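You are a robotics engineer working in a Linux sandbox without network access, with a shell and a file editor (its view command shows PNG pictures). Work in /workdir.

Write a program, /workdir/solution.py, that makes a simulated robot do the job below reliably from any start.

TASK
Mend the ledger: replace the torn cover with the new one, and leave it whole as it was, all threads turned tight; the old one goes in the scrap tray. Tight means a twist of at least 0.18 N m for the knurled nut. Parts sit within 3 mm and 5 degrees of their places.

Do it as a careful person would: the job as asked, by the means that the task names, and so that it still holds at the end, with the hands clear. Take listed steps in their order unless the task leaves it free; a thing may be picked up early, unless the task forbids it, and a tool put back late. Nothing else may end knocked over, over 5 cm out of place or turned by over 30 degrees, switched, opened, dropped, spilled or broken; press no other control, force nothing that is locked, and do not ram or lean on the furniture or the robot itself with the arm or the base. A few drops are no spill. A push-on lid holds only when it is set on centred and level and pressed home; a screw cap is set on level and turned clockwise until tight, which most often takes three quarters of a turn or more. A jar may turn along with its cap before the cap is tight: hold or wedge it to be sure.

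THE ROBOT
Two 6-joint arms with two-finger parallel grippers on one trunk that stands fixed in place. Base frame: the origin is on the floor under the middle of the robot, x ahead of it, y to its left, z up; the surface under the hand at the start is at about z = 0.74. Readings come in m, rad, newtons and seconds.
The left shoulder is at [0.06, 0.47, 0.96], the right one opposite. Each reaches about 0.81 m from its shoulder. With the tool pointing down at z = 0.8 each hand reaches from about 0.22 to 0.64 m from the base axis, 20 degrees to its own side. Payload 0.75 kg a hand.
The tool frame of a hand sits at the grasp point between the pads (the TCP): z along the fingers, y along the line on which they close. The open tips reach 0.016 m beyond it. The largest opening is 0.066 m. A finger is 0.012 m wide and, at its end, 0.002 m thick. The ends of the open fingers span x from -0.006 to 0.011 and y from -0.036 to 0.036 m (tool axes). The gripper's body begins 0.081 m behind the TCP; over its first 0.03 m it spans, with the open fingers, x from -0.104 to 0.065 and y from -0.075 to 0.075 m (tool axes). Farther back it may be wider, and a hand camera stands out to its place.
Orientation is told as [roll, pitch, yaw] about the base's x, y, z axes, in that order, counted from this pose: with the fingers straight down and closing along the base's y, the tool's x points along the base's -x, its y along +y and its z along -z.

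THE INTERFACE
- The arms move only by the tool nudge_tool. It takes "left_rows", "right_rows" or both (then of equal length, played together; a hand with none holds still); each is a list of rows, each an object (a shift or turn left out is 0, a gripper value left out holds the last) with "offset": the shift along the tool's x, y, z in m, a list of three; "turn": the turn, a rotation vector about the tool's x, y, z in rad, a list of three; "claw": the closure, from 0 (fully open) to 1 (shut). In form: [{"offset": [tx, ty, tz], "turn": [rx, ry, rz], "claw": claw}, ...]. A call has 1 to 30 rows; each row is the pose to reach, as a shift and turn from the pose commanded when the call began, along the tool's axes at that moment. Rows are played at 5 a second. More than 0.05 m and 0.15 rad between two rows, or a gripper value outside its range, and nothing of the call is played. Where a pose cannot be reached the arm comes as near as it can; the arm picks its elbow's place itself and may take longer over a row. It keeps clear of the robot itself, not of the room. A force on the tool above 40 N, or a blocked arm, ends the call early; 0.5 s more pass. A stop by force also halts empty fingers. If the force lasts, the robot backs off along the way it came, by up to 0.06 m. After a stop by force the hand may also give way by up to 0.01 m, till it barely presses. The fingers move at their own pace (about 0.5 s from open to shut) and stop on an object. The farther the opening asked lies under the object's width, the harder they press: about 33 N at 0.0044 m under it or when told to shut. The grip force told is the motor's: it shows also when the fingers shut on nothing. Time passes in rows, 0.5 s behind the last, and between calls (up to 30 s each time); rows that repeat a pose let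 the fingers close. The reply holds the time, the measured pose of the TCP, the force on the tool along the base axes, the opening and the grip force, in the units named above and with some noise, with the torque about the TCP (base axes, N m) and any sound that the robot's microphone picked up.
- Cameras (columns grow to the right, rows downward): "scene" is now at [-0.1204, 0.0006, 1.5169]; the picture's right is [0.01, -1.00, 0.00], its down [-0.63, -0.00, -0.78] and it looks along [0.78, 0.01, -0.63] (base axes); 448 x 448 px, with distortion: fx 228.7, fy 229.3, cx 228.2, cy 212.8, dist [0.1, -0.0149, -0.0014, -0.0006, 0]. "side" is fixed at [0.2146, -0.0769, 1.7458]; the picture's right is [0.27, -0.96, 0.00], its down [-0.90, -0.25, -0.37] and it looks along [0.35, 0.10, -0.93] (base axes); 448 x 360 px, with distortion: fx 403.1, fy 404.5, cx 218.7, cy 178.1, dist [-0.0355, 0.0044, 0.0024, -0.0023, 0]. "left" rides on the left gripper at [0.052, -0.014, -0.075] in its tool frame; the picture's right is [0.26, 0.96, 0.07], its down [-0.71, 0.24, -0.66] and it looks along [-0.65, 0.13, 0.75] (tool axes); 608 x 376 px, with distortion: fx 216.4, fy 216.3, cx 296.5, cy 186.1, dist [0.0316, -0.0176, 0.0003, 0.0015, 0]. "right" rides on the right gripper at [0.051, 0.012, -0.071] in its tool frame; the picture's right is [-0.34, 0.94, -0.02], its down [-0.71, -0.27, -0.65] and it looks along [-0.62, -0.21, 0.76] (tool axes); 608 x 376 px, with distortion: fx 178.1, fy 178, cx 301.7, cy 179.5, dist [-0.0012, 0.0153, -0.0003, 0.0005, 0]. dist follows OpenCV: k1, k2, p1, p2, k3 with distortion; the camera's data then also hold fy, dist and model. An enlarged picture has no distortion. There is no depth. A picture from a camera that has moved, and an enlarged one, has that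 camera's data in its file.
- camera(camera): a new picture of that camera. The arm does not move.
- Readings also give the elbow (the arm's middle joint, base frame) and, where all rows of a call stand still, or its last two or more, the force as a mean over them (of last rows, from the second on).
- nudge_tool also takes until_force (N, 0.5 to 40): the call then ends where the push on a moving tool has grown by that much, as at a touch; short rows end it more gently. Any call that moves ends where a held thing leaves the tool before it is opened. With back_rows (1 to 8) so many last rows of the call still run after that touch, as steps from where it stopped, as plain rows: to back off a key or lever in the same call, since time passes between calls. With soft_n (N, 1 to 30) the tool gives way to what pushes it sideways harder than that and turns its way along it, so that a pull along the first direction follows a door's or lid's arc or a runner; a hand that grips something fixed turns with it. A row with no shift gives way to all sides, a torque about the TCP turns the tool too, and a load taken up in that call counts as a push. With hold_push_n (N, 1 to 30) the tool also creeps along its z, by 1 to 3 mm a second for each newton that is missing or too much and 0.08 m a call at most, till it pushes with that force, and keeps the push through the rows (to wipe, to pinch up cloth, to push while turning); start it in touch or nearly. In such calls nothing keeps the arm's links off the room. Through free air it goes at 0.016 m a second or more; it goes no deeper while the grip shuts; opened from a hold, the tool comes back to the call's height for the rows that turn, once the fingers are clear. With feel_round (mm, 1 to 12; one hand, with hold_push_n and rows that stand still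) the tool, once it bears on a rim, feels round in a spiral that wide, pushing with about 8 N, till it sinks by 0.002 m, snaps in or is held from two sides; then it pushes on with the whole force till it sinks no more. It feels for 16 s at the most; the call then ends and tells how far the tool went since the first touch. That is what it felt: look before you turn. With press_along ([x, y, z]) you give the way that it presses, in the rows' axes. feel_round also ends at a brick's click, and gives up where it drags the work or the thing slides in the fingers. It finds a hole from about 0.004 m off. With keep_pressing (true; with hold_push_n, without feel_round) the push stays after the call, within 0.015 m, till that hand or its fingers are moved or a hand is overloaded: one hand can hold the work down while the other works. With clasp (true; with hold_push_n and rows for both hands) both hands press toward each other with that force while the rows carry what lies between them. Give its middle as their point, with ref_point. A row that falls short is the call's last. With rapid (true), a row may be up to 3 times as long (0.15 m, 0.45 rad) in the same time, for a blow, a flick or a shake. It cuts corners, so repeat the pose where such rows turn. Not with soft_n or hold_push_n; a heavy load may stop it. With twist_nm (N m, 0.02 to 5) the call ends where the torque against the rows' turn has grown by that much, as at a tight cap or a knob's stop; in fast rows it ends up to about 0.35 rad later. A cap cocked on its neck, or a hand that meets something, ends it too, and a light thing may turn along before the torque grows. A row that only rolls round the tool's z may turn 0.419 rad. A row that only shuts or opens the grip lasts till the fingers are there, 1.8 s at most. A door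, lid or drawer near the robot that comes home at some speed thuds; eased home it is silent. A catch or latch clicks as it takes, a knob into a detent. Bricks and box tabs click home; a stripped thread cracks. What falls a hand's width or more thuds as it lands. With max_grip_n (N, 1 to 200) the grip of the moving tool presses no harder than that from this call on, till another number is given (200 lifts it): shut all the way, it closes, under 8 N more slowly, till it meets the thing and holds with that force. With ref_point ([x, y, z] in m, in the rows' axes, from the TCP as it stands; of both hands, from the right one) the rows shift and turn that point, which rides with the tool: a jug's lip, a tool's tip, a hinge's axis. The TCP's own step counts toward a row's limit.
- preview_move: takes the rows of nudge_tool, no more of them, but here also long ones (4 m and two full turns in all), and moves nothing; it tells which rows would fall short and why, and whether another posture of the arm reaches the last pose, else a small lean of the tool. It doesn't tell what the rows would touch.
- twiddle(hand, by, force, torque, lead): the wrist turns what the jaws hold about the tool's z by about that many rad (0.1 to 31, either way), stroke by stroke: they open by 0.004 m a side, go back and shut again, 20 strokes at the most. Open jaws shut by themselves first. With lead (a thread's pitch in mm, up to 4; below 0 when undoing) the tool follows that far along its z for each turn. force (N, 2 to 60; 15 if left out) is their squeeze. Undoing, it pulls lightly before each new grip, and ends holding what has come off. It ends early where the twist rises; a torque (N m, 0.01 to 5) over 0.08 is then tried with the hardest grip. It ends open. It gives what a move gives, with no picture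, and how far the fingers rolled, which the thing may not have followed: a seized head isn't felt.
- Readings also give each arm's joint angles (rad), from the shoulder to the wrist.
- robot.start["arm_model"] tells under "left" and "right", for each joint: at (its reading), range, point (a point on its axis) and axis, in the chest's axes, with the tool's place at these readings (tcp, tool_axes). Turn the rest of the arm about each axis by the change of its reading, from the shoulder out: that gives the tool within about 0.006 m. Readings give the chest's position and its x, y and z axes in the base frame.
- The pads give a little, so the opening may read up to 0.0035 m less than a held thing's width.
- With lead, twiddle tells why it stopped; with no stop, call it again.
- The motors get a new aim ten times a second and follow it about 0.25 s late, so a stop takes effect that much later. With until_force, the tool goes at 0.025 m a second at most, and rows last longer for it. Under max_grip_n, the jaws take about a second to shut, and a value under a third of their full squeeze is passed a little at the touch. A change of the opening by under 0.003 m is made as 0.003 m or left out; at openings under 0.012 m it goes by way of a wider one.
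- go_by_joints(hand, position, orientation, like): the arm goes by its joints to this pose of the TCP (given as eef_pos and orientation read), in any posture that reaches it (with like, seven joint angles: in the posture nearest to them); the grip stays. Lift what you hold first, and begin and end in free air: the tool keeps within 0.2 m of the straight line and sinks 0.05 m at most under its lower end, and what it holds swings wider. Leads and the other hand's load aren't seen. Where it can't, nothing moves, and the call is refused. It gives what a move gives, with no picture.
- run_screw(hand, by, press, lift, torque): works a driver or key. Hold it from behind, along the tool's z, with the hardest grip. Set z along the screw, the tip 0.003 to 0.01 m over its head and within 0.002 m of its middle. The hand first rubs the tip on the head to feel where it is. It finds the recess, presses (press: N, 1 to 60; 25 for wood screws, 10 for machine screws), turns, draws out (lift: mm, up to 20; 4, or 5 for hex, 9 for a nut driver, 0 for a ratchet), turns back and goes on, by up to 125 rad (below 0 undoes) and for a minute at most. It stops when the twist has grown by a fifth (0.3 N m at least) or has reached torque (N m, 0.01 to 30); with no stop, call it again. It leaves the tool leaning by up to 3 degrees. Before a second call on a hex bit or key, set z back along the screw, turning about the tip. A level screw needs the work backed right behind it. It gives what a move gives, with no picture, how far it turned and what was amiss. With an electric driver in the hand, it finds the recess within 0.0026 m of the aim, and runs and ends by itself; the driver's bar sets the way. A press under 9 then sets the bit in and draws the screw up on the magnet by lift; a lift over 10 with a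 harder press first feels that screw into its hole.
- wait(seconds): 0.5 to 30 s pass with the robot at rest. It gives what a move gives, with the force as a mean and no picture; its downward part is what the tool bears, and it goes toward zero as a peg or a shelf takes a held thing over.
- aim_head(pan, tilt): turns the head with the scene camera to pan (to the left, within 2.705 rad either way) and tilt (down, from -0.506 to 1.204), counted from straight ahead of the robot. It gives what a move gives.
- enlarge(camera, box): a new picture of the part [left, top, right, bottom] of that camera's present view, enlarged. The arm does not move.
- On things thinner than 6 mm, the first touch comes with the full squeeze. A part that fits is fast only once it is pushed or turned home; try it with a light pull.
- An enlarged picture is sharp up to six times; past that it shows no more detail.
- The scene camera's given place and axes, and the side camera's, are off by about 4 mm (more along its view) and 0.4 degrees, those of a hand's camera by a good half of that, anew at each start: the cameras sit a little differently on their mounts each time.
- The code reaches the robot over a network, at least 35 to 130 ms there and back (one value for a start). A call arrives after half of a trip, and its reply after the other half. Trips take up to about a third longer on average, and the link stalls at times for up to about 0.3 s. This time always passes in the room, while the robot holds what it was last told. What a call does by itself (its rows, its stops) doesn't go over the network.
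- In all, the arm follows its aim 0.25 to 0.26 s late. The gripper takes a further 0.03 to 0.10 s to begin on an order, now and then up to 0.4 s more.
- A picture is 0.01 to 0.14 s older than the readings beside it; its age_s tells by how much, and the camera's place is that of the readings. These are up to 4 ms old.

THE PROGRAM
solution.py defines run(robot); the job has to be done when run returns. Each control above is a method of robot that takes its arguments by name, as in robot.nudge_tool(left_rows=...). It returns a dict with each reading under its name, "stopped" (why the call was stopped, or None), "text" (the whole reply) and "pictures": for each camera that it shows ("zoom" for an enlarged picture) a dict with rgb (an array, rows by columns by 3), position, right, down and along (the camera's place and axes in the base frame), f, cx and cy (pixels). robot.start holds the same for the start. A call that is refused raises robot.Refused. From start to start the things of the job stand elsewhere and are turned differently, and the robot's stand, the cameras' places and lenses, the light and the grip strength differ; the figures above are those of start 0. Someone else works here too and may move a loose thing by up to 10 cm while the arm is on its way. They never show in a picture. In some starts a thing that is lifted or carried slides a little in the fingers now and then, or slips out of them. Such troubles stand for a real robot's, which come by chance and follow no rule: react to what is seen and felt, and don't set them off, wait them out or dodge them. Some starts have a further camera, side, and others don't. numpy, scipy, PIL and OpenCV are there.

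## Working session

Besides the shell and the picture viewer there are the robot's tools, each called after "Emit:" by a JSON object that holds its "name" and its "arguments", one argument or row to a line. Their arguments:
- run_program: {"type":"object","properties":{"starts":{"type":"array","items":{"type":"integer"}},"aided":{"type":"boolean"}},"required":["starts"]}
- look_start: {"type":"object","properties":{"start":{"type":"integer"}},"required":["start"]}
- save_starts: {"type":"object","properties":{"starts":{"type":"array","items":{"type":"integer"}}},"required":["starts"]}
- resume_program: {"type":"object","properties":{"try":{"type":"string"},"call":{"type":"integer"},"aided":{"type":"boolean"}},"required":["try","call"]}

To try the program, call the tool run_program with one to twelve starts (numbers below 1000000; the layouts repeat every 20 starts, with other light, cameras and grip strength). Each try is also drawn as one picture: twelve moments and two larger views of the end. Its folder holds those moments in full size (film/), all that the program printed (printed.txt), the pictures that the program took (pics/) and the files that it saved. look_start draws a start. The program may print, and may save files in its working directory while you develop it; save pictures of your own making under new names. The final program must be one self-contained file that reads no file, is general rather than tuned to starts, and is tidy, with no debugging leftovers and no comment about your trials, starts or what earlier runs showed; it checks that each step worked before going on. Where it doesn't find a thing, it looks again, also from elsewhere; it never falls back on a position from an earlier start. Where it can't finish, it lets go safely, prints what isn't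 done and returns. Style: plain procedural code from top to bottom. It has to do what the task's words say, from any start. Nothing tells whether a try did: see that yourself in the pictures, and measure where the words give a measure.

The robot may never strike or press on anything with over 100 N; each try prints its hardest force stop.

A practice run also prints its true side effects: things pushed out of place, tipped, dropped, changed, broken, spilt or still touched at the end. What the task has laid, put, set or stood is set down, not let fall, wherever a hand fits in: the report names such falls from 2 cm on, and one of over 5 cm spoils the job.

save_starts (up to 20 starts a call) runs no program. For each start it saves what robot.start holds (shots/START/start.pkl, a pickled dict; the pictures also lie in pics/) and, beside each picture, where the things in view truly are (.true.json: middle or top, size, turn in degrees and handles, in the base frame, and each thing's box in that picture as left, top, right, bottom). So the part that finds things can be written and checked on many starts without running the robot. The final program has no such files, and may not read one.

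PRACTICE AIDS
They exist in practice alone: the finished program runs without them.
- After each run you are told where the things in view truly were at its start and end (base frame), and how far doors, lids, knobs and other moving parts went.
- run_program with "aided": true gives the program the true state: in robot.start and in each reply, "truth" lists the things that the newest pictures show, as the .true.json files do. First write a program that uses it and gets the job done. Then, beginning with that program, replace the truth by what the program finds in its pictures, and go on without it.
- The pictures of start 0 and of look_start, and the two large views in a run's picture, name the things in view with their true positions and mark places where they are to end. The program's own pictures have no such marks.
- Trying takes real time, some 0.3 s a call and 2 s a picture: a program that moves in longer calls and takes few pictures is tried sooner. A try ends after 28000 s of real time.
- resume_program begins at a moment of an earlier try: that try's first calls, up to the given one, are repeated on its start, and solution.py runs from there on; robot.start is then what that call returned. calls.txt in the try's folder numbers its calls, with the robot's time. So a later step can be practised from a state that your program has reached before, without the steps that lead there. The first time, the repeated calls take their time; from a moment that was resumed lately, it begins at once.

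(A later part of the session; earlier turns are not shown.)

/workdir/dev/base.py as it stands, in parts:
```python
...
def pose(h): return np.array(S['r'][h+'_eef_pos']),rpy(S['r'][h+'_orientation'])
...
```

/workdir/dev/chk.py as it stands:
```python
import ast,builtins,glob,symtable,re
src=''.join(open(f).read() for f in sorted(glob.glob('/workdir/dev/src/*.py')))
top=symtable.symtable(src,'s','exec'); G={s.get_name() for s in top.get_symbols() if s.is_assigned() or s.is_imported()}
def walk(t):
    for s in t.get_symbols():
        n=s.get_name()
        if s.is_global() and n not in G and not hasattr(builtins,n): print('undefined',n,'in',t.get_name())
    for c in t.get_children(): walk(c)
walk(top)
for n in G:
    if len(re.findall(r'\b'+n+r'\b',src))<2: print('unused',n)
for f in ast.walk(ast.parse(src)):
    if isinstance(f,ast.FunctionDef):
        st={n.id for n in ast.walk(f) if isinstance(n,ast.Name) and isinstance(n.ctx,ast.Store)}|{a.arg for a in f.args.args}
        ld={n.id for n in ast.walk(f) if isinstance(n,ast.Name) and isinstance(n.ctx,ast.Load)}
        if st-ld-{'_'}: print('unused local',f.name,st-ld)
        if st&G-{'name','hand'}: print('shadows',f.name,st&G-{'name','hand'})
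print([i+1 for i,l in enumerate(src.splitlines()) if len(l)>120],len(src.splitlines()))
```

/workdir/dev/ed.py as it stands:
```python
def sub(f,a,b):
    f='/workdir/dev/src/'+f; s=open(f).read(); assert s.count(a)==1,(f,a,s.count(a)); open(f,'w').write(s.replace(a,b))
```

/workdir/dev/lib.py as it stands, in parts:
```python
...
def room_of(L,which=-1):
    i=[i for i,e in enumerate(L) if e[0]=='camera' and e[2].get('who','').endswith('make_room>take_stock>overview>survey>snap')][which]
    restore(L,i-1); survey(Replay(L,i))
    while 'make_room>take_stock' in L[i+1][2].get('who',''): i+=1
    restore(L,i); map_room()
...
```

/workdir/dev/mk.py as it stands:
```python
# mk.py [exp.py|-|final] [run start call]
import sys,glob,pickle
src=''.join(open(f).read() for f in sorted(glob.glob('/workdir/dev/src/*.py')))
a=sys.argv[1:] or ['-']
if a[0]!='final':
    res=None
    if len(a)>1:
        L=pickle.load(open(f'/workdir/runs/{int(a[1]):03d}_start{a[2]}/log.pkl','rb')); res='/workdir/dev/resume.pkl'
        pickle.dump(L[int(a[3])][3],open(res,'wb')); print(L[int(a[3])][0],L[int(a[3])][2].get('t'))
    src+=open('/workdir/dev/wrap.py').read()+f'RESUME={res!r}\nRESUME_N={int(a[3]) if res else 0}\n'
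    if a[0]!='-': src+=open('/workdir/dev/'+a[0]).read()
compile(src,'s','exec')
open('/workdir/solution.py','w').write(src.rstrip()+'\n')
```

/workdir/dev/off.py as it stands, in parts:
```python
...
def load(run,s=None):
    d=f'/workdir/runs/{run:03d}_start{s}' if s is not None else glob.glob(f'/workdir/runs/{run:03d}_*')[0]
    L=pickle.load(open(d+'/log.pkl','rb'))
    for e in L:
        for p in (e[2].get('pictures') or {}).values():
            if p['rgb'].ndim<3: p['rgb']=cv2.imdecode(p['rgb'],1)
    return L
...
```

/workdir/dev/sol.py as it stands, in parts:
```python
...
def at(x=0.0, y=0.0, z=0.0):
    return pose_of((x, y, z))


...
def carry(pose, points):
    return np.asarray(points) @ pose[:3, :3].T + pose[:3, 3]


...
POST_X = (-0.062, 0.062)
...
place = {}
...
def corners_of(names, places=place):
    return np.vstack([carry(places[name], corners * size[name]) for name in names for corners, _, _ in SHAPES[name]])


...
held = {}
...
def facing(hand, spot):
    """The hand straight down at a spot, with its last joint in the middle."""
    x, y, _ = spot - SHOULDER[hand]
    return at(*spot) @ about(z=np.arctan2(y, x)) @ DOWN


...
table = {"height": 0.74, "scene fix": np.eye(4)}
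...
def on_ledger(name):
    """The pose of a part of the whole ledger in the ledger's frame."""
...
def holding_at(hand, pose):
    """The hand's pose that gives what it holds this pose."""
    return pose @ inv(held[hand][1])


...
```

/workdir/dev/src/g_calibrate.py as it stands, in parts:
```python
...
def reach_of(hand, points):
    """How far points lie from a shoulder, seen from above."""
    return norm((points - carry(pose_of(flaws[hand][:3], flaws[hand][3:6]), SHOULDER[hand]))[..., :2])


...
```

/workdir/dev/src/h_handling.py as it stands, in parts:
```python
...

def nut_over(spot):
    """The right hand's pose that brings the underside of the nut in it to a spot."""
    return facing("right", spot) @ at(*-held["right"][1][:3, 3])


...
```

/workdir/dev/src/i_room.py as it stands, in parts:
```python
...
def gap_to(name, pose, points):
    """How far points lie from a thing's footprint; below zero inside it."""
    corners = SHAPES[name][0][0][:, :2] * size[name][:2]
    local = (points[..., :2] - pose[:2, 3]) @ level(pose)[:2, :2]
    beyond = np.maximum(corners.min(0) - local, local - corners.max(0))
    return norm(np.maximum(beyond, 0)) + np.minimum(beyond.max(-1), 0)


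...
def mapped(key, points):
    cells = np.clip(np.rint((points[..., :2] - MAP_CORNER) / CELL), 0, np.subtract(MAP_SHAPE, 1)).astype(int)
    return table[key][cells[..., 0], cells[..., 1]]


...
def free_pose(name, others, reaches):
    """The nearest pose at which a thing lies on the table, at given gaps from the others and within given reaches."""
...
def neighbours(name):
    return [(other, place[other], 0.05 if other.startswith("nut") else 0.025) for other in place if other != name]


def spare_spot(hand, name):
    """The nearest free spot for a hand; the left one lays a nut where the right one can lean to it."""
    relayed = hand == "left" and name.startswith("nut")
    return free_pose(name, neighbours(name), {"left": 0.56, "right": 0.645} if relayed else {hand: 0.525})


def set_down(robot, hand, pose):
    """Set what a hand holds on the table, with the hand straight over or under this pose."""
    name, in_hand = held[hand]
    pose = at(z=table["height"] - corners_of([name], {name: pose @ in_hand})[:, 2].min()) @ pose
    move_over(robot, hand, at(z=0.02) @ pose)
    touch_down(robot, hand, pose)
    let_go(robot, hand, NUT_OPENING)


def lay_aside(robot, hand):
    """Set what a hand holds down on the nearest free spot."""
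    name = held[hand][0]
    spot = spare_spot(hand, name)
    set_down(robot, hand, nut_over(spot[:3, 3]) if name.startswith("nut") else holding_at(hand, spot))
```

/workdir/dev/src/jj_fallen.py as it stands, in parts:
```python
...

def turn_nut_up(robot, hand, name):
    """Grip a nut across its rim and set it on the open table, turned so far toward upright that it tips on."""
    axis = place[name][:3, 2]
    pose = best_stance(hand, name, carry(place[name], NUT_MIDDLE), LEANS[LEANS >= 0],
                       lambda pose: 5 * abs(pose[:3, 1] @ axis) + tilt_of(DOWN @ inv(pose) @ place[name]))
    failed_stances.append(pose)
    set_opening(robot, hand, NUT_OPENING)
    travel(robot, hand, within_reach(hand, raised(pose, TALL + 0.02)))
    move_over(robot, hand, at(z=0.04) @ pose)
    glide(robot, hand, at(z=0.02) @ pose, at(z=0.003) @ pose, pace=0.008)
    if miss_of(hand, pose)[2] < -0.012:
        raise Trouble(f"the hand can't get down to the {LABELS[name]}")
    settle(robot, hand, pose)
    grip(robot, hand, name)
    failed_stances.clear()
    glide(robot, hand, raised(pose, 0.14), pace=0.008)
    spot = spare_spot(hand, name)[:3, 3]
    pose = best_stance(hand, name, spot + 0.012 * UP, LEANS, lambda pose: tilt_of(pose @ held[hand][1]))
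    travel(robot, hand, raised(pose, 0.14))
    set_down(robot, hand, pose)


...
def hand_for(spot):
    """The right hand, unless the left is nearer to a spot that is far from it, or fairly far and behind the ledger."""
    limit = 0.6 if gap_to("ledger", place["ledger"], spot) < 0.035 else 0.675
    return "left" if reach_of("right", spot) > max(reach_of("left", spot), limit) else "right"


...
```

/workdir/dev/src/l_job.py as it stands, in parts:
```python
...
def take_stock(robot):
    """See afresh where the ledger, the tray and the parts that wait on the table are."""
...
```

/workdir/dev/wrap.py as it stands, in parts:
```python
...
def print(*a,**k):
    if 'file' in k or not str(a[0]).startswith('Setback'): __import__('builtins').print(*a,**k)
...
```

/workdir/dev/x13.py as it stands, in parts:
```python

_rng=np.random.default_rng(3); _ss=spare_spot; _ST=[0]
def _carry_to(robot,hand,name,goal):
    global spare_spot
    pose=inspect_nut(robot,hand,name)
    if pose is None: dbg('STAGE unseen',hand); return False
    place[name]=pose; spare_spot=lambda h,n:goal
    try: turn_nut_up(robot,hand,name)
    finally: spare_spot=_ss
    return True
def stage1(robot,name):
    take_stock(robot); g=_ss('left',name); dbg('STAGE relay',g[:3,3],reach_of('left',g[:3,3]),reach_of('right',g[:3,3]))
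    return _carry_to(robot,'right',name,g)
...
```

```bash
cd /workdir/dev; tail -16 ../runs/069_start19/dbg.txt | cut -c1-170; for s in 6 4 12 19 0; do echo == $s; grep "STAGE\|TROUBLE" ../runs/069_start$s/dbg.txt | cut -c1-170 | head -5; done
```

```text
252 t327   fit tray 0.95 207 d [-0.  0.  0.] [0. 0. 0.] -> [473.5 328.9 731.9] -173.9 0.0
252 t327   fit tray 0.95 207 d [0. 0. 0.] [0. 0. 0.] -> [473.5 328.9 731.9] -173.9 0.0
253 t327   fit new 0.81 231 d [ 0. -0. -0.] [0. 0. 0.] -> [ 591.6 -307.2  729.4] 8.0 0.0
253 t327   fit new 0.32 197 d [-0.3  9.  -0.3] [ 0.  0. -0.] -> [ 573.3 -174.6  729.1] -172.1 0.0
253 t327   fit new 0.81 231 d [ 0. -0. -0.] [0. 0. 0.] -> [ 591.6 -307.2  729.4] 8.0 0.0
253 t327   fit new 0.42 196 d [-0.3 15.9 -0.4] [0. 0. 0.] -> [ 574.3 -181.5  729. ] -172.0 0.0
253 t327   fit new 0.81 231 d [ 0. -0. -0.] [ 0.  0. -0.] -> [ 591.6 -307.2  729.4] 8.0 0.0
253 t327   fit new 0.81 231 d [ 0. -0. -0.] [ 0.  0. -0.] -> [ 591.6 -307.2  729.4] 8.0 0.0
253 t327   fit new 0.81 231 d [ 0. -0. -0.] [ 0.  0. -0.] -> [ 591.6 -307.2  729.4] 8.0 0.0
253 t327   fit new 0.81 231 d [ 0. -0. -0.] [0. 0. 0.] -> [ 591.6 -307.2  729.4] 8.0 0.0
253 t327 STAGE far [0.556  0.124  0.7376] left
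267 t344 POSE nut0 [ 0.3296 -0.082   0.743 ] 0 0.74 true [ 0.332 -0.086  0.751] 0
267 t344 POSE nut0 [ 0.3296 -0.082   0.7428] 0 0.76 true [ 0.332 -0.086  0.751] 0
267 t344 STEP turn_nut_up left nut0
277 t367 EXC KeyError('right') [('attempt', 'return step(robot, *arguments)'), ('regain', 'lay_aside(robot, hand)'), ('lay_aside', 'set_down(robot, hand, nut_over(spot[:3
277 t367 END real 432 cpu 52
== 6
225 t293 STAGE relay [ 0.3344 -0.1522  0.7395] 0.6739041917951556 0.41100790981789237
265 t349 STAGE far [0.58   0.116  0.7395] left
281 t375 TROUBLE the work lies beyond the left hand's reach see_through>attempt>turn_nut_up>move_over
292 t382 STAGE far [0.372  0.072  0.7395] left
309 t409 TROUBLE the work lies beyond the left hand's reach see_through>attempt>turn_nut_up>move_over
== 4
231 t312 STAGE relay [ 0.3669 -0.176   0.7364] 0.7150794712724061 0.40987152907262914
254 t346 TROUBLE the fingers don't have the first nut see_through>attempt>turn_nut_up>grip>check_grip
275 t368 STAGE relay [ 0.3608 -0.1749  0.7364] 0.7115738831945311 0.40627812878954206
315 t423 STAGE far [0.572  0.088  0.7364] left
329 t440 STAGE unseen left
== 12
200 t266 STAGE relay [0.3041 0.1237 0.7399] 0.42364237468245297 0.6421842348730196
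240 t323 STAGE far [0.56   0.072  0.7399] left
387 t533 STAGE relay [0.3081 0.1277 0.7399] 0.4227325697971909 0.6473801830983578
428 t592 STAGE far [0.328  0.088  0.7399] left
530 t744 TROUBLE the hand can't get down to the first nut see_through>attempt>take_nut_off>recover_nut>turn_nut_up
== 19
211 t271 STAGE relay [ 0.3285 -0.0826  0.7376] 0.6168119021529376 0.4793437358230098
253 t327 STAGE far [0.556  0.124  0.7376] left
== 0
236 t313 STAGE relay [ 0.3944 -0.1828  0.7351] 0.7501133596468125 0.4320035628263941
259 t348 TROUBLE the fingers don't have the first nut see_through>attempt>turn_nut_up>grip>check_grip
272 t358 STAGE relay [ 0.4058 -0.2304  0.7351] 0.797695722335946 0.412832640619666
317 t414 STAGE far [0.552  0.056  0.7351] left
330 t432 STAGE unseen left
```

```bash
cd /workdir/dev; python - <<'E'
from ed import sub
sub('h_handling.py','''def nut_over(spot):
    """The right hand's pose that brings the underside of the nut in it to a spot."""
    return facing("right", spot) @ at(*-held["right"][1][:3, 3])''','''def nut_over(spot, hand="right"):
    """The hand's pose that brings the underside of the nut in it to a spot."""
    return facing(hand, spot) @ at(*-held[hand][1][:3, 3])''')
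sub('i_room.py','nut_over(spot[:3, 3]) if','nut_over(spot[:3, 3], hand) if')
E
cat > t45.py <<'E'
from lib import *
for s in range(200,220):
    L=load(55 if s<210 else 56,s); room_of(L)
    out=[]
    for off in ((.1,.2),(-.03,.175)):
        p=carry(place['ledger'],(*off,0)); place['nut0']=at(*p[:2],table['height'])
        g=spare_spot('left','nut0')[:3,3]
        out.append('%s %.2f>(%.2f %.2f) L%.2f R%.2f gl%.3f gt%.3f rm%.3f %s'%(hand_for(p)[0],reach_of(hand_for(p),p),*g[:2],reach_of('left',g),reach_of('right',g),gap_to('ledger',place['ledger'],g),gap_to('tray',place['tray'],g),mapped('room',g),hand_for(g)[0]))
    print(s%20,' | '.join(out))
E
timeout 570 python t45.py
```

```text
0 r 0.71>(0.44 0.07) L0.56 R0.65 gl0.096 gt0.109 rm0.072 r | r 0.61>(0.44 0.07) L0.56 R0.64 gl0.097 gt0.106 rm0.064 r
1 r 0.67>(0.44 0.04) L0.56 R0.64 gl0.087 gt0.086 rm0.100 r | r 0.60>(0.44 0.05) L0.56 R0.64 gl0.089 gt0.084 rm0.104 rTraceback (most recent call last):
  File "/workdir/dev/t45.py", line 3, in <module>
    L=load(55 if s<210 else 56,s); room_of(L)
  File "/workdir/dev/off.py", line 6, in load
    L=pickle.load(open(d+'/log.pkl','rb'))
                  ~~~~^^^^^^^^^^^^^^^^^^^
FileNotFoundError: [Errno 2] No such file or directory: '/workdir/runs/055_start202/log.pkl'
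```

```bash
cd /workdir/dev; python - <<'E'
s=open('t45.py').read().replace("""for s in range(200,220):
    L=load(55 if s<210 else 56,s); room_of(L)""","""R={}
for f in sorted(glob.glob('/workdir/runs/0[45]*/log.pkl')):
    r,s=map(int,f.split('/')[3].split('_start')); R[s%20]=(r,s)
for k in sorted(R):
    r,s=R[k]; L=load(r,s)
    try: room_of(L)
    except Exception: continue""")
open('t45.py','w').write(s)
E
timeout 570 python t45.py
```

```text
0 r 0.71>(0.44 0.07) L0.56 R0.65 gl0.096 gt0.109 rm0.072 r | r 0.61>(0.44 0.07) L0.56 R0.64 gl0.097 gt0.106 rm0.064 r
1 r 0.67>(0.44 0.04) L0.56 R0.64 gl0.087 gt0.086 rm0.100 r | r 0.60>(0.44 0.05) L0.56 R0.64 gl0.089 gt0.084 rm0.104 r
2 r 0.65>(0.37 -0.02) L0.59 R0.55 gl0.147 gt0.045 rm0.056 r | r 0.53>(0.36 -0.02) L0.59 R0.55 gl0.149 gt0.047 rm0.048 r
3 r 0.69>(0.36 0.00) L0.56 R0.56 gl0.072 gt0.075 rm0.060 r | r 0.58>(0.36 0.00) L0.56 R0.56 gl0.072 gt0.074 rm0.064 r
4 l 0.61>(0.43 0.06) L0.55 R0.64 gl0.068 gt0.223 rm0.140 r | r 0.59>(0.38 0.07) L0.51 R0.62 gl0.072 gt0.206 rm0.089 r
5 l 0.64>(0.46 0.07) L0.57 R0.68 gl0.039 gt0.034 rm0.139 l | l 0.54>(0.46 0.07) L0.57 R0.68 gl0.038 gt0.036 rm0.139 l
6 l 0.60>(0.36 0.10) L0.49 R0.64 gl0.069 gt0.149 rm0.064 r | l 0.53>(0.37 0.10) L0.49 R0.64 gl0.071 gt0.145 rm0.072 r
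7 r 0.66>(0.42 0.03) L0.56 R0.61 gl0.083 gt0.070 rm0.124 r | r 0.54>(0.37 0.00) L0.55 R0.56 gl0.068 gt0.095 rm0.076 r
8 l 0.62>(0.39 0.07) L0.52 R0.64 gl0.072 gt0.089 rm0.156 r | r 0.59>(0.37 0.07) L0.51 R0.63 gl0.069 gt0.086 rm0.140 r
9 r 0.70>(0.40 0.04) L0.56 R0.60 gl0.073 gt0.065 rm0.068 r | r 0.60>(0.39 0.04) L0.56 R0.60 gl0.072 gt0.071 rm0.064 r
10 l 0.73>(0.33 0.10) L0.47 R0.64 gl0.130 gt0.084 rm0.052 r | r 0.64>(0.34 0.10) L0.48 R0.64 gl0.122 gt0.078 rm0.059 r
11 l 0.61>(0.35 0.15) L0.43 R0.69 gl0.045 gt0.102 rm0.072 l | l 0.50>(0.33 0.16) L0.42 R0.69 gl0.044 gt0.112 rm0.060 l
12 l 0.66>(0.32 0.12) L0.43 R0.64 gl0.066 gt0.053 rm0.048 r | r 0.67>(0.31 0.10) L0.43 R0.62 gl0.066 gt0.066 rm0.040 r
13 l 0.59>(0.39 0.09) L0.50 R0.65 gl0.062 gt0.050 rm0.136 r | l 0.52>(0.38 0.09) L0.50 R0.64 gl0.058 gt0.054 rm0.120 r
14 l 0.63>(0.42 0.11) L0.51 R0.69 gl0.048 gt0.062 rm0.053 l | l 0.52>(0.42 0.11) L0.52 R0.68 gl0.044 gt0.066 rm0.054 l
15 r 0.65>(0.40 0.03) L0.57 R0.60 gl0.083 gt0.059 rm0.077 r | r 0.62>(0.39 0.02) L0.57 R0.59 gl0.081 gt0.069 rm0.070 r
16 l 0.66>(0.31 0.12) L0.43 R0.65 gl0.067 gt0.071 rm0.080 r | l 0.56>(0.30 0.11) L0.43 R0.63 gl0.068 gt0.082 rm0.072 r
17 r 0.73>(0.40 0.09) L0.51 R0.64 gl0.061 gt0.045 rm0.064 r | l 0.63>(0.40 0.08) L0.51 R0.64 gl0.062 gt0.052 rm0.056 r
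18 r 0.66>(0.32 0.00) L0.55 R0.54 gl0.118 gt0.097 rm0.064 r | r 0.58>(0.35 0.01) L0.55 R0.56 gl0.107 gt0.075 rm0.096 r
19 l 0.60>(0.41 0.14) L0.48 R0.71 gl0.040 gt0.064 rm0.106 l | l 0.48>(0.40 0.14) L0.48 R0.71 gl0.037 gt0.061 rm0.098 l
```

```bash
cd /workdir/dev; python - <<'E'
from ed import sub
sub('i_room.py','''    """The nearest free spot for a hand; the left one lays a nut where the right one can lean to it."""
    relayed = hand == "left" and name.startswith("nut")
    return free_pose(name, neighbours(name), {"left": 0.56, "right": 0.645} if relayed else {hand: 0.525})''','''    """A hand's nearest free spot. The left lays a nut where the right can lean to it, if need be on the cover."""
    if hand == "right" or not name.startswith("nut"):
        return free_pose(name, neighbours(name), {hand: 0.525})
    spot = free_pose(name, neighbours(name), {"left": 0.56, "right": 0.645})
    if reach_of("right", spot[:3, 3]) < 0.66:
        return spot
    spots = carry(place["ledger"] @ on_ledger("new"), [(x, 0.1, 0.004) for x in POST_X])
    return at(*spots[reach_of("left", spots).argmin()])''')
sub('i_room.py','''def set_down(robot, hand, pose):
    """Set what a hand holds on the table, with the hand straight over or under this pose."""''','''def set_down(robot, hand, pose, height):
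    """Set what a hand holds on a surface at some height, with the hand straight over or under this pose."""''')
sub('i_room.py','pose = at(z=table["height"] - corners_of([name]','pose = at(z=height - corners_of([name]')
sub('i_room.py','''    set_down(robot, hand, nut_over(spot[:3, 3], hand) if name.startswith("nut") else holding_at(hand, spot))''','''    pose = nut_over(spot[:3, 3], hand) if name.startswith("nut") else holding_at(hand, spot)
    set_down(robot, hand, pose, spot[2, 3])''')
sub('jj_fallen.py','    set_down(robot, hand, pose)','    set_down(robot, hand, pose, spot[2])')
sub('jj_fallen.py','set it on the open table, turned','set it on a free spot, turned')
s=open('x13.py').read()
s=s.replace("take_stock(robot); g=_ss('left',name);","take_stock(robot); k=place[name]; place[name]=place['ledger']@at(0,.2); g=_ss('left',name); place[name]=k;")
open('x13.py','w').write(s)
E
grep -n "set_down(" src/*.py; python mk.py final; python chk.py; python mk.py x13.py; grep "STEP\|STAGE\|TROUBLE\|POSE" ../runs/069_start12/dbg.txt | sed -n '/STAGE far/,$p' | awk '!(/POSE/ && (++n%2))' | cut -c1-120 | head -36
```

```text
src/i_room.py:98:def set_down(robot, hand, pose, height):
src/i_room.py:112:    set_down(robot, hand, pose, spot[2, 3])
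src/jj_fallen.py:184:    set_down(robot, hand, pose, spot[2])
unused run
[] 2045
240 t323 STAGE far [0.56   0.072  0.7399] left
255 t344 POSE nut0 [0.3048 0.1259 0.7438] 0 0.78 true [0.306 0.129 0.747] 0
255 t344 STEP turn_nut_up left nut0
270 t376 STEP take_nut_off nut0
280 t384 STEP recover_nut nut0
295 t403 POSE nut0 [0.5632 0.067  0.7454] 0 0.81 true [0.565 0.071 0.747] 0
295 t403 STEP turn_nut_up left nut0
312 t438 STEP take_nut_off nut0
322 t445 STEP recover_nut nut0
337 t464 POSE nut0 [0.3297 0.1278 0.7439] 0 0.8 true [0.331 0.131 0.747] 0
337 t464 STEP turn_nut_up right nut0
352 t496 STEP take_nut_off nut0
362 t503 STEP recover_nut nut0
377 t523 POSE nut0 [ 0.3136 -0.1372  0.745 ] 0 0.81 true [ 0.316 -0.134  0.747] 0
387 t533 STAGE relay [0.3081 0.1277 0.7399] 0.4227325697971909 0.6473801830983578
402 t553 POSE nut0 [ 0.3135 -0.1372  0.7449] 0 0.81 true [ 0.316 -0.134  0.747] 0
402 t553 STEP turn_nut_up right nut0
428 t592 STAGE far [0.328  0.088  0.7399] left
443 t612 POSE nut0 [0.3096 0.1292 0.7438] 0 0.79 true [0.311 0.133 0.747] 0
443 t612 STEP turn_nut_up left nut0
459 t645 STEP take_nut_off nut0
469 t651 STEP recover_nut nut0
484 t672 POSE nut0 [0.3287 0.0869 0.744 ] 0 0.79 true [0.331 0.091 0.747] 0
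484 t672 STEP turn_nut_up left nut0
499 t703 STEP take_nut_off nut0
509 t709 STEP recover_nut nut0
524 t728 POSE nut0 [0.3073 0.1217 0.7439] 0 0.8 true [0.309 0.125 0.747] 0
524 t728 STEP turn_nut_up right nut0
530 t744 TROUBLE the hand can't get down to the first nut see_through>attempt>take_nut_off>recover_nut>turn_nut_up
533 t748 STEP take_nut_off nut0
543 t755 STEP recover_nut nut0
556 t771 POSE nut0 [0.3073 0.1216 0.7443] 0 0.8 true [0.309 0.125 0.747] 0
556 t771 STEP turn_nut_up right nut0
572 t805 STEP take_nut_off nut0
582 t811 STEP recover_nut nut0
596 t830 POSE nut0 [ 0.3322 -0.1447  0.7451] 0 0.8 true [ 0.334 -0.141  0.747] 0
```

Emit:
{"name": "run_program", "arguments": {
  "starts": [6,19,5,0],
  "aided": true
}}

```text
start 6: the program ran to its end; ended at 1045 s after 772 calls; force stops 0; side effects: none; picture: runs/070_start6/film.png
truly, at the start (base frame, m): back board middle [0.437, -0.03, 0.778], turned -74.0 degrees; page section middle [0.438, -0.032, 0.758], turned -74.0 degrees; page section middle [0.438, -0.032, 0.767], turned -74.0 degrees; page section middle [0.438, -0.031, 0.776], turned -74.0 degrees; new cover middle [0.434, -0.175, 0.755], turned -75.0 degrees; knurled nut middle [0.395, -0.107, 0.807], turned -34.0 degrees; knurled nut middle [0.514, -0.073, 0.806], turned 74.0 degrees; torn cover middle [0.437, -0.03, 0.789], turned -74.0 degrees; scrap tray top [0.567, 0.321, 0.751], turned -100.0 degrees; scrap tray middle [0.567, 0.321, 0.764], turned -100.0 degrees
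truly, at the end (base frame, m): back board middle [0.411, -0.056, 0.776], turned -91.0 degrees; page section middle [0.412, -0.057, 0.756], turned -91.0 degrees; page section middle [0.412, -0.057, 0.765], turned -91.0 degrees; page section middle [0.412, -0.058, 0.774], turned -91.0 degrees; new cover middle [0.431, -0.253, 0.756], turned -83.0 degrees; knurled nut middle [0.378, -0.39, 0.755], turned -111.0 degrees; knurled nut middle [0.472, -0.12, 0.802], turned 57.0 degrees; torn cover middle [0.412, -0.056, 0.787], turned -92.0 degrees; scrap tray top [0.567, 0.321, 0.751], turned -100.0 degrees; guide card middle [0.445, 0.643, 0.804], turned -95.0 degrees; guide card middle [0.448, 0.682, 0.804], turned -95.0 degrees; partition middle [0.527, -0.61, 0.829], turned -95.0 degrees; grooved shelf middle [0.352, -0.702, 0.768], turned -102.0 degrees; guide card middle [0.451, 0.721, 0.804], turned -95.0 degrees; partition middle [0.572, -0.615, 0.829], turned -95.0 degrees; guide card middle [0.455, 0.759, 0.804], turned -95.0 degrees

start 19: the program ran to its end; ended at 938 s after 709 calls; force stops 0; side effects: none; picture: runs/070_start19/film.png
truly, at the start (base frame, m): back board middle [0.423, 0.062, 0.772], turned -93.0 degrees; page section middle [0.423, 0.061, 0.752], turned -93.0 degrees; page section middle [0.423, 0.061, 0.761], turned -93.0 degrees; page section middle [0.423, 0.061, 0.77], turned -93.0 degrees; new cover middle [0.58, -0.249, 0.752], turned -83.0 degrees; knurled nut middle [0.358, 0.004, 0.8], turned 123.0 degrees; knurled nut middle [0.481, -0.004, 0.799], turned -169.0 degrees; torn cover middle [0.423, 0.062, 0.783], turned -93.0 degrees; scrap tray top [0.481, 0.324, 0.748], turned -84.0 degrees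; scrap tray middle [0.481, 0.324, 0.76], turned -84.0 degrees
truly, at the end (base frame, m): back board middle [0.38, 0.02, 0.772], turned -115.0 degrees; page section middle [0.379, 0.019, 0.752], turned -115.0 degrees; page section middle [0.379, 0.019, 0.761], turned -115.0 degrees; page section middle [0.379, 0.019, 0.77], turned -115.0 degrees; new cover middle [0.58, -0.249, 0.752], turned -83.0 degrees; knurled nut middle [0.326, -0.088, 0.751], turned 20.0 degrees; knurled nut middle [0.409, -0.063, 0.799], turned 169.0 degrees; torn cover middle [0.38, 0.02, 0.783], turned -116.0 degrees; scrap tray top [0.481, 0.324, 0.748], turned -84.0 degrees; guide card middle [0.464, 0.59, 0.8], turned -102.0 degrees; guide card middle [0.472, 0.628, 0.8], turned -102.0 degrees; partition middle [0.534, -0.617, 0.827], turned -95.0 degrees; grooved shelf middle [0.356, -0.696, 0.765], turned -107.0 degrees; guide card middle [0.48, 0.665, 0.8], turned -102.0 degrees; guide card middle [0.488, 0.702, 0.8], turned -102.0 degrees; partition middle [0.58, -0.621, 0.827], turned -95.0 degrees

start 5: the program ran to its end; ended at 1448 s after 1093 calls; force stops 1, the hardest at 40 N; side effects: none; picture: runs/070_start5/film.png
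truly, at the start (base frame, m): back board middle [0.462, -0.11, 0.765], turned -84.0 degrees; page section middle [0.462, -0.111, 0.744], turned -84.0 degrees; page section middle [0.462, -0.111, 0.754], turned -84.0 degrees; page section middle [0.462, -0.111, 0.763], turned -84.0 degrees; new cover middle [0.495, -0.151, 0.74], turned -89.0 degrees; knurled nut middle [0.405, -0.181, 0.794], turned 179.0 degrees; knurled nut middle [0.532, -0.168, 0.792], turned -84.0 degrees; torn cover middle [0.462, -0.11, 0.776], turned -84.0 degrees; scrap tray top [0.462, 0.22, 0.736], turned -72.0 degrees; scrap tray middle [0.462, 0.22, 0.75], turned -72.0 degrees
truly, at the end (base frame, m): back board middle [0.441, -0.084, 0.761], turned -95.0 degrees; page section middle [0.441, -0.085, 0.74], turned -95.0 degrees; page section middle [0.441, -0.085, 0.75], turned -95.0 degrees; page section middle [0.441, -0.085, 0.759], turned -95.0 degrees; new cover middle [0.495, -0.296, 0.74], turned -89.0 degrees; knurled nut middle [0.434, -0.452, 0.739], turned 49.0 degrees; knurled nut middle [0.5, -0.154, 0.788], turned -95.0 degrees; torn cover middle [0.441, -0.084, 0.772], turned -95.0 degrees; scrap tray top [0.46, 0.222, 0.736], turned -73.0 degrees; guide card middle [0.356, 0.624, 0.786], turned -84.0 degrees; guide card middle [0.352, 0.661, 0.786], turned -84.0 degrees; guide card middle [0.348, 0.698, 0.786], turned -84.0 degrees; guide card middle [0.345, 0.734, 0.786], turned -84.0 degrees; guide card middle [0.341, 0.771, 0.786], turned -84.0 degrees; guide stand middle [0.345, 0.736, 0.745], turned -84.0 degrees; guide card middle [0.337, 0.808, 0.786], turned -84.0 degrees

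start 0: the program ran to its end; ended at 875 s after 649 calls; force stops 0; side effects: none; picture: runs/070_start0/film.png
truly, at the start (base frame, m): back board middle [0.547, -0.125, 0.772], turned -79.0 degrees; page section middle [0.547, -0.127, 0.751], turned -79.0 degrees; page section middle [0.547, -0.127, 0.76], turned -79.0 degrees; page section middle [0.547, -0.126, 0.77], turned -79.0 degrees; new cover middle [0.577, -0.276, 0.748], turned -85.0 degrees; knurled nut middle [0.495, -0.201, 0.801], turned -79.0 degrees; knurled nut middle [0.623, -0.177, 0.802], turned -144.0 degrees; torn cover middle [0.547, -0.125, 0.783], turned -79.0 degrees; scrap tray top [0.544, 0.266, 0.743], turned -95.0 degrees
truly, at the end (base frame, m): back board middle [0.503, -0.146, 0.769], turned -101.0 degrees; page section middle [0.502, -0.147, 0.749], turned -101.0 degrees; page section middle [0.502, -0.147, 0.758], turned -101.0 degrees; page section middle [0.502, -0.147, 0.768], turned -101.0 degrees; new cover middle [0.587, -0.365, 0.748], turned -90.0 degrees; knurled nut middle [0.418, -0.296, 0.748], turned -44.0 degrees; knurled nut middle [0.554, -0.224, 0.798], turned -166.0 degrees; torn cover middle [0.501, -0.145, 0.781], turned -101.0 degrees; scrap tray top [0.544, 0.266, 0.743], turned -95.0 degrees; guide card middle [0.465, 0.54, 0.795], turned -90.0 degrees; guide card middle [0.465, 0.577, 0.795], turned -90.0 degrees; guide card middle [0.465, 0.615, 0.795], turned -90.0 degrees; guide card middle [0.465, 0.652, 0.795], turned -90.0 degrees; guide card middle [0.465, 0.69, 0.795], turned -90.0 degrees; guide stand middle [0.465, 0.654, 0.753], turned -90.0 degrees; guide card middle [0.465, 0.727, 0.795], turned -90.0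 degrees
```

```bash
cd /workdir/dev; for s in 6 19 5 0; do echo == $s; grep "STAGE \|TROUBLE\|STEP turn" ../runs/070_start$s/dbg.txt | sed 's/see_through>attempt>//; s/ t[0-9]* / /; s/STEP turn_nut_up //; s/ nut0//; s/(the readings.*one//' | cut -c1-175 | tr '\n' ';'; echo; done; python mk.py final; python chk.py; cp -r src src_bak70
```

```text
== 6
225 STAGE relay [0.3968 0.0881 0.7395] 0.5002322575867247 0.6438948012649209;240 right;266 STAGE far [0.58   0.08   0.7395] left;281 left;318 left;356 right;398 right;447 STAGE relay [0.3848 0.0934 0.7395] 0.4884558357305423 0.6425734656094795;462 right;486 STAGE far [0.38   0.056  0.7395] left;501 left;510 TROUBLE the left hand was stopped: stopped in row 12 (left hand): the held thing left the tool; the commanded pose is now the measured one turn_nut_up>glide>note_command;522 STAGE far [0.496  0.092  0.7395] left;537 left;575 left;616 right;626 TROUBLE the right hand was stopped: stopped in row 11 (right hand): the held thing left the tool; the commanded pose is now the measured one take_nut_off>recover_nut>turn_;652 right;658 TROUBLE the right hand falls short of its aim take_nut_off>recover_nut>turn_nut_up>glide;684 right;724 right;
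== 19
204 STAGE relay [0.3341 0.0835 0.7723] 0.47719212597045246 0.6248770337153389;219 right;226 TROUBLE the fingers don't have the first nut turn_nut_up>grip>check_grip;239 STAGE relay [0.3341 0.0834 0.7723] 0.47719877657282966 0.624865896884361;254 right;262 TROUBLE the right hand was stopped: stopped in row 8 (right hand): the held thing left the tool; the commanded pose is now the measured one turn_nut_up>glide>note_command;274 STAGE relay [0.3341 0.0835 0.7723] 0.4771989670692389 0.624875112389341;289 right;315 STAGE far [0.556  0.12   0.7376] left;329 left;368 left;409 left;417 TROUBLE the left hand was stopped: stopped in row 9 (left hand): the held thing left the tool; the commanded pose is now the measured one take_nut_off>recover_nut>turn_nut;443 left;491 STAGE relay [0.3344 0.084  0.7723] 0.4769212620712882 0.625513514267273;505 right;514 TROUBLE the right hand was stopped: stopped (right hand): the held thing left the tool; the commanded pose is now the measured one turn_nut_up>travel>note_command;526 STAGE relay [0.3341 0.084  0.7723] 0.47681380959168984 0.6253601101979254;541 right;566 STAGE far [0.368  0.152  0.7376] left;581 left;620 left;659 left;
== 5
261 STAGE relay [0.4392 0.0439 0.7368] 0.5654098767613901 0.653773731512615;276 right;303 STAGE far [0.568  0.072  0.7368] left;318 left;328 TROUBLE the left hand was stopped: stopped in row 1 (left hand): the held thing left the tool; the commanded pose is now the measured one turn_nut_up>set_down>move_over>gl;343 STAGE far [0.388  0.024  0.7368] left;357 left;391 STAGE far [0.52   0.048  0.7368] left;404 left;437 STAGE far [0.412  0.02   0.7368] left;452 left;463 TROUBLE the left hand was stopped: stopped in row 11 (left hand): the held thing left the tool; the commanded pose is now the measured one turn_nut_up>glide>note_command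;478 STAGE far [0.52   0.052  0.7368] left;492 left;535 left;581 right;626 right;631 TROUBLE the right hand was stopped: stopped in row 7 (right hand): the force on the tool passed its limit at 40 N  take_nut_off>recover_nut>turn_nut_up>glide>note_command;662 right;720 STAGE relay [0.4441 0.0475 0.7368] 0.5659401713401608 0.6596158987676874;735 right;762 STAGE far [0.512  0.016  0.7368] left;777 left;818 left;827 TROUBLE the left hand was stopped: stopped in row 8 (left hand): the held thing left the tool; the commanded pose is now the measured one take_nut_off>recover_nut>turn_nut;856 left;868 TROUBLE the work lies beyond the left hand's reach regain>lay_aside>set_down>move_over;869 TROUBLE the work lies beyond the left hand's reach regain>lay_aside>set_down>move_over;920 TROUBLE the left hand falls short of its aim take_nut_off>recover_nut>inspect_nut>move_over>glide;923 TROUBLE the left hand falls short of its aim regain>glide;926 TROUBLE the left hand falls short of its aim regain>glide;953 left;994 right;1036 right;
== 0
234 STAGE relay [ 0.4393 -0.0902  0.7718] 0.6930430953786266 0.527148451839018;249 right;275 STAGE far [0.552  0.056  0.7352] left;289 left;299 TROUBLE the work lies beyond the left hand's reach regain>lay_aside>set_down>move_over;300 TROUBLE the work lies beyond the left hand's reach regain>lay_aside>set_down>move_over;322 STAGE far [ 0.46   -0.008   0.7352] right;333 left;349 STAGE far [0.536  0.064  0.7352] left;363 left;402 left;443 right;497 STAGE relay [ 0.4394 -0.0904  0.7718] 0.69323988126711 0.5271152801594379;512 right;542 STAGE far [ 0.464  -0.012   0.7352] right;555 left;597 right;
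unused run
[] 2045
```

```bash
cd /workdir/dev; python - <<'E'
from ed import sub
s=open('src/i_room.py').read(); i=s.index('def spare_spot'); j=s.index('\n\n\ndef set_down')
open('src/i_room.py','w').write(s[:i]+'def spare_spot(hand, name):\n    return free_pose(name, neighbours(name), {hand: 0.525})'+s[j:])
sub('jj_fallen.py','''def turn_nut_up(robot, hand, name):''','''def relay_spot(name):
    """Where the left hand lays a nut for the right: on the table or on the cover, whichever takes less leaning."""
    beside = free_pose(name, neighbours(name), {"left": 0.56, "right": 0.645})[:3, 3]
    corners = carry(place["ledger"] @ on_ledger("new"), [(x, 0.11, 0.004) for x in (-0.075, 0.075)])
    on_cover = corners[reach_of("left", corners).argmin()]
    return on_cover if reach_of("left", on_cover) < reach_of("right", beside) - 0.01 else beside


def turn_nut_up(robot, hand, name):''')
sub('jj_fallen.py','    spot = spare_spot(hand, name)[:3, 3]\n','    spot = spare_spot(hand, name)[:3, 3] if hand == "right" else relay_spot(name)\n')
sub('jj_fallen.py','limit = 0.6 if gap_to(','limit = 0.6 if 0 < gap_to(')
s=open('x13.py').read()
s=s.replace("g=_ss('left',name);","g=at(*relay_spot(name));").replace("global spare_spot","global spare_spot,relay_spot").replace("spare_spot=lambda h,n:goal","spare_spot=lambda h,n:goal; relay_spot=lambda n:goal[:3,3]").replace("finally: spare_spot=_ss","finally: spare_spot=_ss; relay_spot=_rs").replace("_ss=spare_spot;","_ss=spare_spot; _rs=relay_spot;")
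open('x13.py','w').write(s)
E
python mk.py final; python chk.py; python mk.py x13.py
```

```text
unused run
[] 2046
```

Emit:
{"name": "run_program", "arguments": {
  "starts": [11,5,0],
  "aided": true
}}

```text
start 11: the program ran to its end; ended at 782 s after 562 calls; force stops 0; side effects: none; picture: runs/071_start11/film.png
truly, at the start (base frame, m): back board middle [0.452, 0.029, 0.775], turned -85.0 degrees; page section middle [0.452, 0.027, 0.754], turned -85.0 degrees; page section middle [0.452, 0.027, 0.764], turned -85.0 degrees; new cover middle [0.461, -0.142, 0.754], turned -85.0 degrees; knurled nut middle [0.392, -0.043, 0.805], turned 179.0 degrees; knurled nut middle [0.523, -0.032, 0.803], turned -85.0 degrees; torn cover middle [0.452, 0.029, 0.787], turned -85.0 degrees; scrap tray top [0.553, 0.345, 0.75], turned -81.0 degrees; scrap tray middle [0.553, 0.345, 0.764], turned -81.0 degrees; guide card middle [0.407, 0.589, 0.795], turned -94.0 degrees
truly, at the end (base frame, m): back board middle [0.404, -0.018, 0.775], turned -104.0 degrees; page section middle [0.404, -0.019, 0.754], turned -104.0 degrees; page section middle [0.404, -0.019, 0.764], turned -104.0 degrees; page section middle [0.404, -0.019, 0.773], turned -104.0 degrees; new cover middle [0.462, -0.231, 0.754], turned -84.0 degrees; knurled nut middle [0.306, -0.182, 0.753], turned -24.0 degrees; knurled nut middle [0.452, -0.099, 0.803], turned -104.0 degrees; torn cover middle [0.404, -0.018, 0.787], turned -104.0 degrees; scrap tray top [0.553, 0.345, 0.75], turned -81.0 degrees; guide card middle [0.407, 0.589, 0.795], turned -94.0 degrees; guide card middle [0.409, 0.622, 0.795], turned -94.0 degrees; guide card middle [0.412, 0.656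, 0.795], turned -94.0 degrees; guide card middle [0.414, 0.69, 0.795], turned -94.0 degrees; guide card middle [0.417, 0.724, 0.795], turned -94.0 degrees; guide stand middle [0.414, 0.691, 0.758], turned -94.0 degrees; partition middle [0.542, -0.641, 0.828], turned -91.0 degrees

start 5: the program ran to its end; ended at 809 s after 594 calls; force stops 0; side effects: none; picture: runs/071_start5/film.png
truly, at the start (base frame, m): back board middle [0.462, -0.11, 0.765], turned -84.0 degrees; page section middle [0.462, -0.111, 0.744], turned -84.0 degrees; page section middle [0.462, -0.111, 0.754], turned -84.0 degrees; page section middle [0.462, -0.111, 0.763], turned -84.0 degrees; new cover middle [0.495, -0.151, 0.74], turned -89.0 degrees; knurled nut middle [0.405, -0.181, 0.794], turned 179.0 degrees; knurled nut middle [0.532, -0.168, 0.792], turned -84.0 degrees; torn cover middle [0.462, -0.11, 0.776], turned -84.0 degrees; scrap tray top [0.462, 0.22, 0.736], turned -72.0 degrees; scrap tray middle [0.462, 0.22, 0.75], turned -72.0 degrees
truly, at the end (base frame, m): back board middle [0.441, -0.131, 0.761], turned -87.0 degrees; page section middle [0.441, -0.132, 0.74], turned -87.0 degrees; page section middle [0.441, -0.132, 0.75], turned -87.0 degrees; page section middle [0.441, -0.132, 0.759], turned -87.0 degrees; new cover middle [0.564, -0.323, 0.74], turned -77.0 degrees; knurled nut middle [0.403, -0.312, 0.739], turned 74.0 degrees; knurled nut middle [0.509, -0.192, 0.788], turned -87.0 degrees; torn cover middle [0.441, -0.131, 0.772], turned -87.0 degrees; scrap tray top [0.462, 0.22, 0.736], turned -72.0 degrees; guide card middle [0.356, 0.624, 0.786], turned -84.0 degrees; guide card middle [0.352, 0.661, 0.786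], turned -84.0 degrees; guide card middle [0.348, 0.698, 0.786], turned -84.0 degrees; guide card middle [0.345, 0.734, 0.786], turned -84.0 degrees; guide card middle [0.341, 0.771, 0.786], turned -84.0 degrees; guide stand middle [0.345, 0.736, 0.745], turned -84.0 degrees; guide card middle [0.337, 0.808, 0.786], turned -84.0 degrees

start 0: the program ran to its end; ended at 1071 s after 775 calls; force stops 0; side effects: none; picture: runs/071_start0/film.png
truly, at the start (base frame, m): back board middle [0.547, -0.125, 0.772], turned -79.0 degrees; page section middle [0.547, -0.127, 0.751], turned -79.0 degrees; page section middle [0.547, -0.127, 0.76], turned -79.0 degrees; page section middle [0.547, -0.126, 0.77], turned -79.0 degrees; new cover middle [0.577, -0.276, 0.748], turned -85.0 degrees; knurled nut middle [0.495, -0.201, 0.801], turned -79.0 degrees; knurled nut middle [0.623, -0.177, 0.802], turned -144.0 degrees; torn cover middle [0.547, -0.125, 0.783], turned -79.0 degrees; scrap tray top [0.544, 0.266, 0.743], turned -95.0 degrees
truly, at the end (base frame, m): back board middle [0.5, -0.138, 0.769], turned -102.0 degrees; page section middle [0.5, -0.14, 0.749], turned -102.0 degrees; page section middle [0.5, -0.14, 0.758], turned -102.0 degrees; page section middle [0.5, -0.14, 0.768], turned -102.0 degrees; new cover middle [0.574, -0.364, 0.748], turned -93.0 degrees; knurled nut middle [0.408, -0.292, 0.748], turned 1.0 degrees; knurled nut middle [0.55, -0.217, 0.798], turned -167.0 degrees; torn cover middle [0.5, -0.138, 0.781], turned -102.0 degrees; scrap tray top [0.544, 0.266, 0.743], turned -95.0 degrees; guide card middle [0.465, 0.54, 0.795], turned -90.0 degrees; guide card middle [0.465, 0.577, 0.795],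 turned -90.0 degrees; guide card middle [0.465, 0.615, 0.795], turned -90.0 degrees; guide card middle [0.465, 0.652, 0.795], turned -90.0 degrees; guide card middle [0.465, 0.69, 0.795], turned -90.0 degrees; guide stand middle [0.465, 0.654, 0.753], turned -90.0 degrees; guide card middle [0.465, 0.727, 0.795], turned -90.0 degrees
```

```bash
cd /workdir/dev; for s in 11 5 0; do echo == $s; grep "STAGE \|TROUBLE\|STEP turn" ../runs/071_start$s/dbg.txt | sed 's/see_through>attempt>//; s/ t[0-9]* / /; s/STEP turn_nut_up //; s/ nut0//; s/(the readings.*one//; s/the .* hand was stopped.*held thing left.*one/slip/' | cut -c1-150 | tr '\n' ';'; echo; done; python mk.py final; python chk.py
```

```text
== 11
230 STAGE relay [0.3515 0.0435 0.7779] 0.5116314447005462 0.5894766811769558;245 right;269 STAGE far [0.564  0.148  0.7412] left;284 left;322 left;364 right;416 STAGE relay [0.3511 0.0432 0.7779] 0.511585114506026 0.589043736548175;431 right;455 STAGE far [0.344  0.12   0.7412] left;469 left;507 right;
== 5
275 STAGE relay [0.3948 0.009  0.7367] 0.5642577748991469 0.5991180957136842;290 right;314 STAGE far [0.56   0.068  0.7367] left;328 left;369 left;407 right;456 STAGE relay [0.3948 0.009  0.7367] 0.5642524689087187 0.5991150702327457;471 right;495 STAGE far [ 0.44   -0.02    0.7367] right;509 left;546 right;
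== 0
233 STAGE relay [0.475  0.08   0.7353] 0.5854925921485671 0.6788916371574996;248 right;273 STAGE far [0.552  0.056  0.7353] left;288 left;316 STAGE far [ 0.472  -0.008   0.7353] right;331 left;358 STAGE far [0.528  0.072  0.7353] left;373 left;412 left;451 left;491 left;534 left;576 right;633 STAGE relay [0.4743 0.0802 0.7353] 0.5849229624199187 0.6786049276479986;648 right;672 STAGE far [ 0.472  -0.004   0.7353] right;685 left;723 right;
unused run
[] 2046
```

```bash
cd /workdir/dev; grep -n "0.675" src/*.py; grep -n "def hand_for" -A14 src/*.py; wc -l src/*.py ../solution.py
```

```text
src/jj_fallen.py:206:    limit = 0.6 if 0 < gap_to("ledger", place["ledger"], spot) < 0.035 else 0.675
src/jj_fallen.py:204:def hand_for(spot):
src/jj_fallen.py-205-    """The right hand, unless the left is nearer to a spot that is far from it, or fairly far and behind the ledger."""
src/jj_fallen.py-206-    limit = 0.6 if 0 < gap_to("ledger", place["ledger"], spot) < 0.035 else 0.675
src/jj_fallen.py-207-    return "left" if reach_of("right", spot) > max(reach_of("left", spot), limit) else "right"
src/jj_fallen.py-208-
src/jj_fallen.py-209-
src/jj_fallen.py-210-def recover_nut(robot, name):
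src/jj_fallen.py-211-    """Tells whether a nut sits on its post or stands upright on the open table; if not, works toward that."""
src/jj_fallen.py-212-    hand = hand_for(place[name][:3, 3])
src/jj_fallen.py-213-    pose = inspect_nut(robot, hand, name)
src/jj_fallen.py-214-    note_off(name)
src/jj_fallen.py-215-    if pose is None:
src/jj_fallen.py-216-        ruled_out.append(place[name][:3, 3])
src/jj_fallen.py-217-        return False
src/jj_fallen.py-218-    ruled_out.clear()
    75 src/a_geometry.py
    73 src/b_shapes.py
   256 src/c_vision.py
   130 src/d_arm.py
   159 src/e_motion.py
   202 src/f_find.py
   129 src/g_calibrate.py
   143 src/h_handling.py
   105 src/i_room.py
   193 src/j_nuts.py
   227 src/jj_fallen.py
   264 src/k_covers.py
    90 src/l_job.py
  2046 ../solution.py
  4092 total
```

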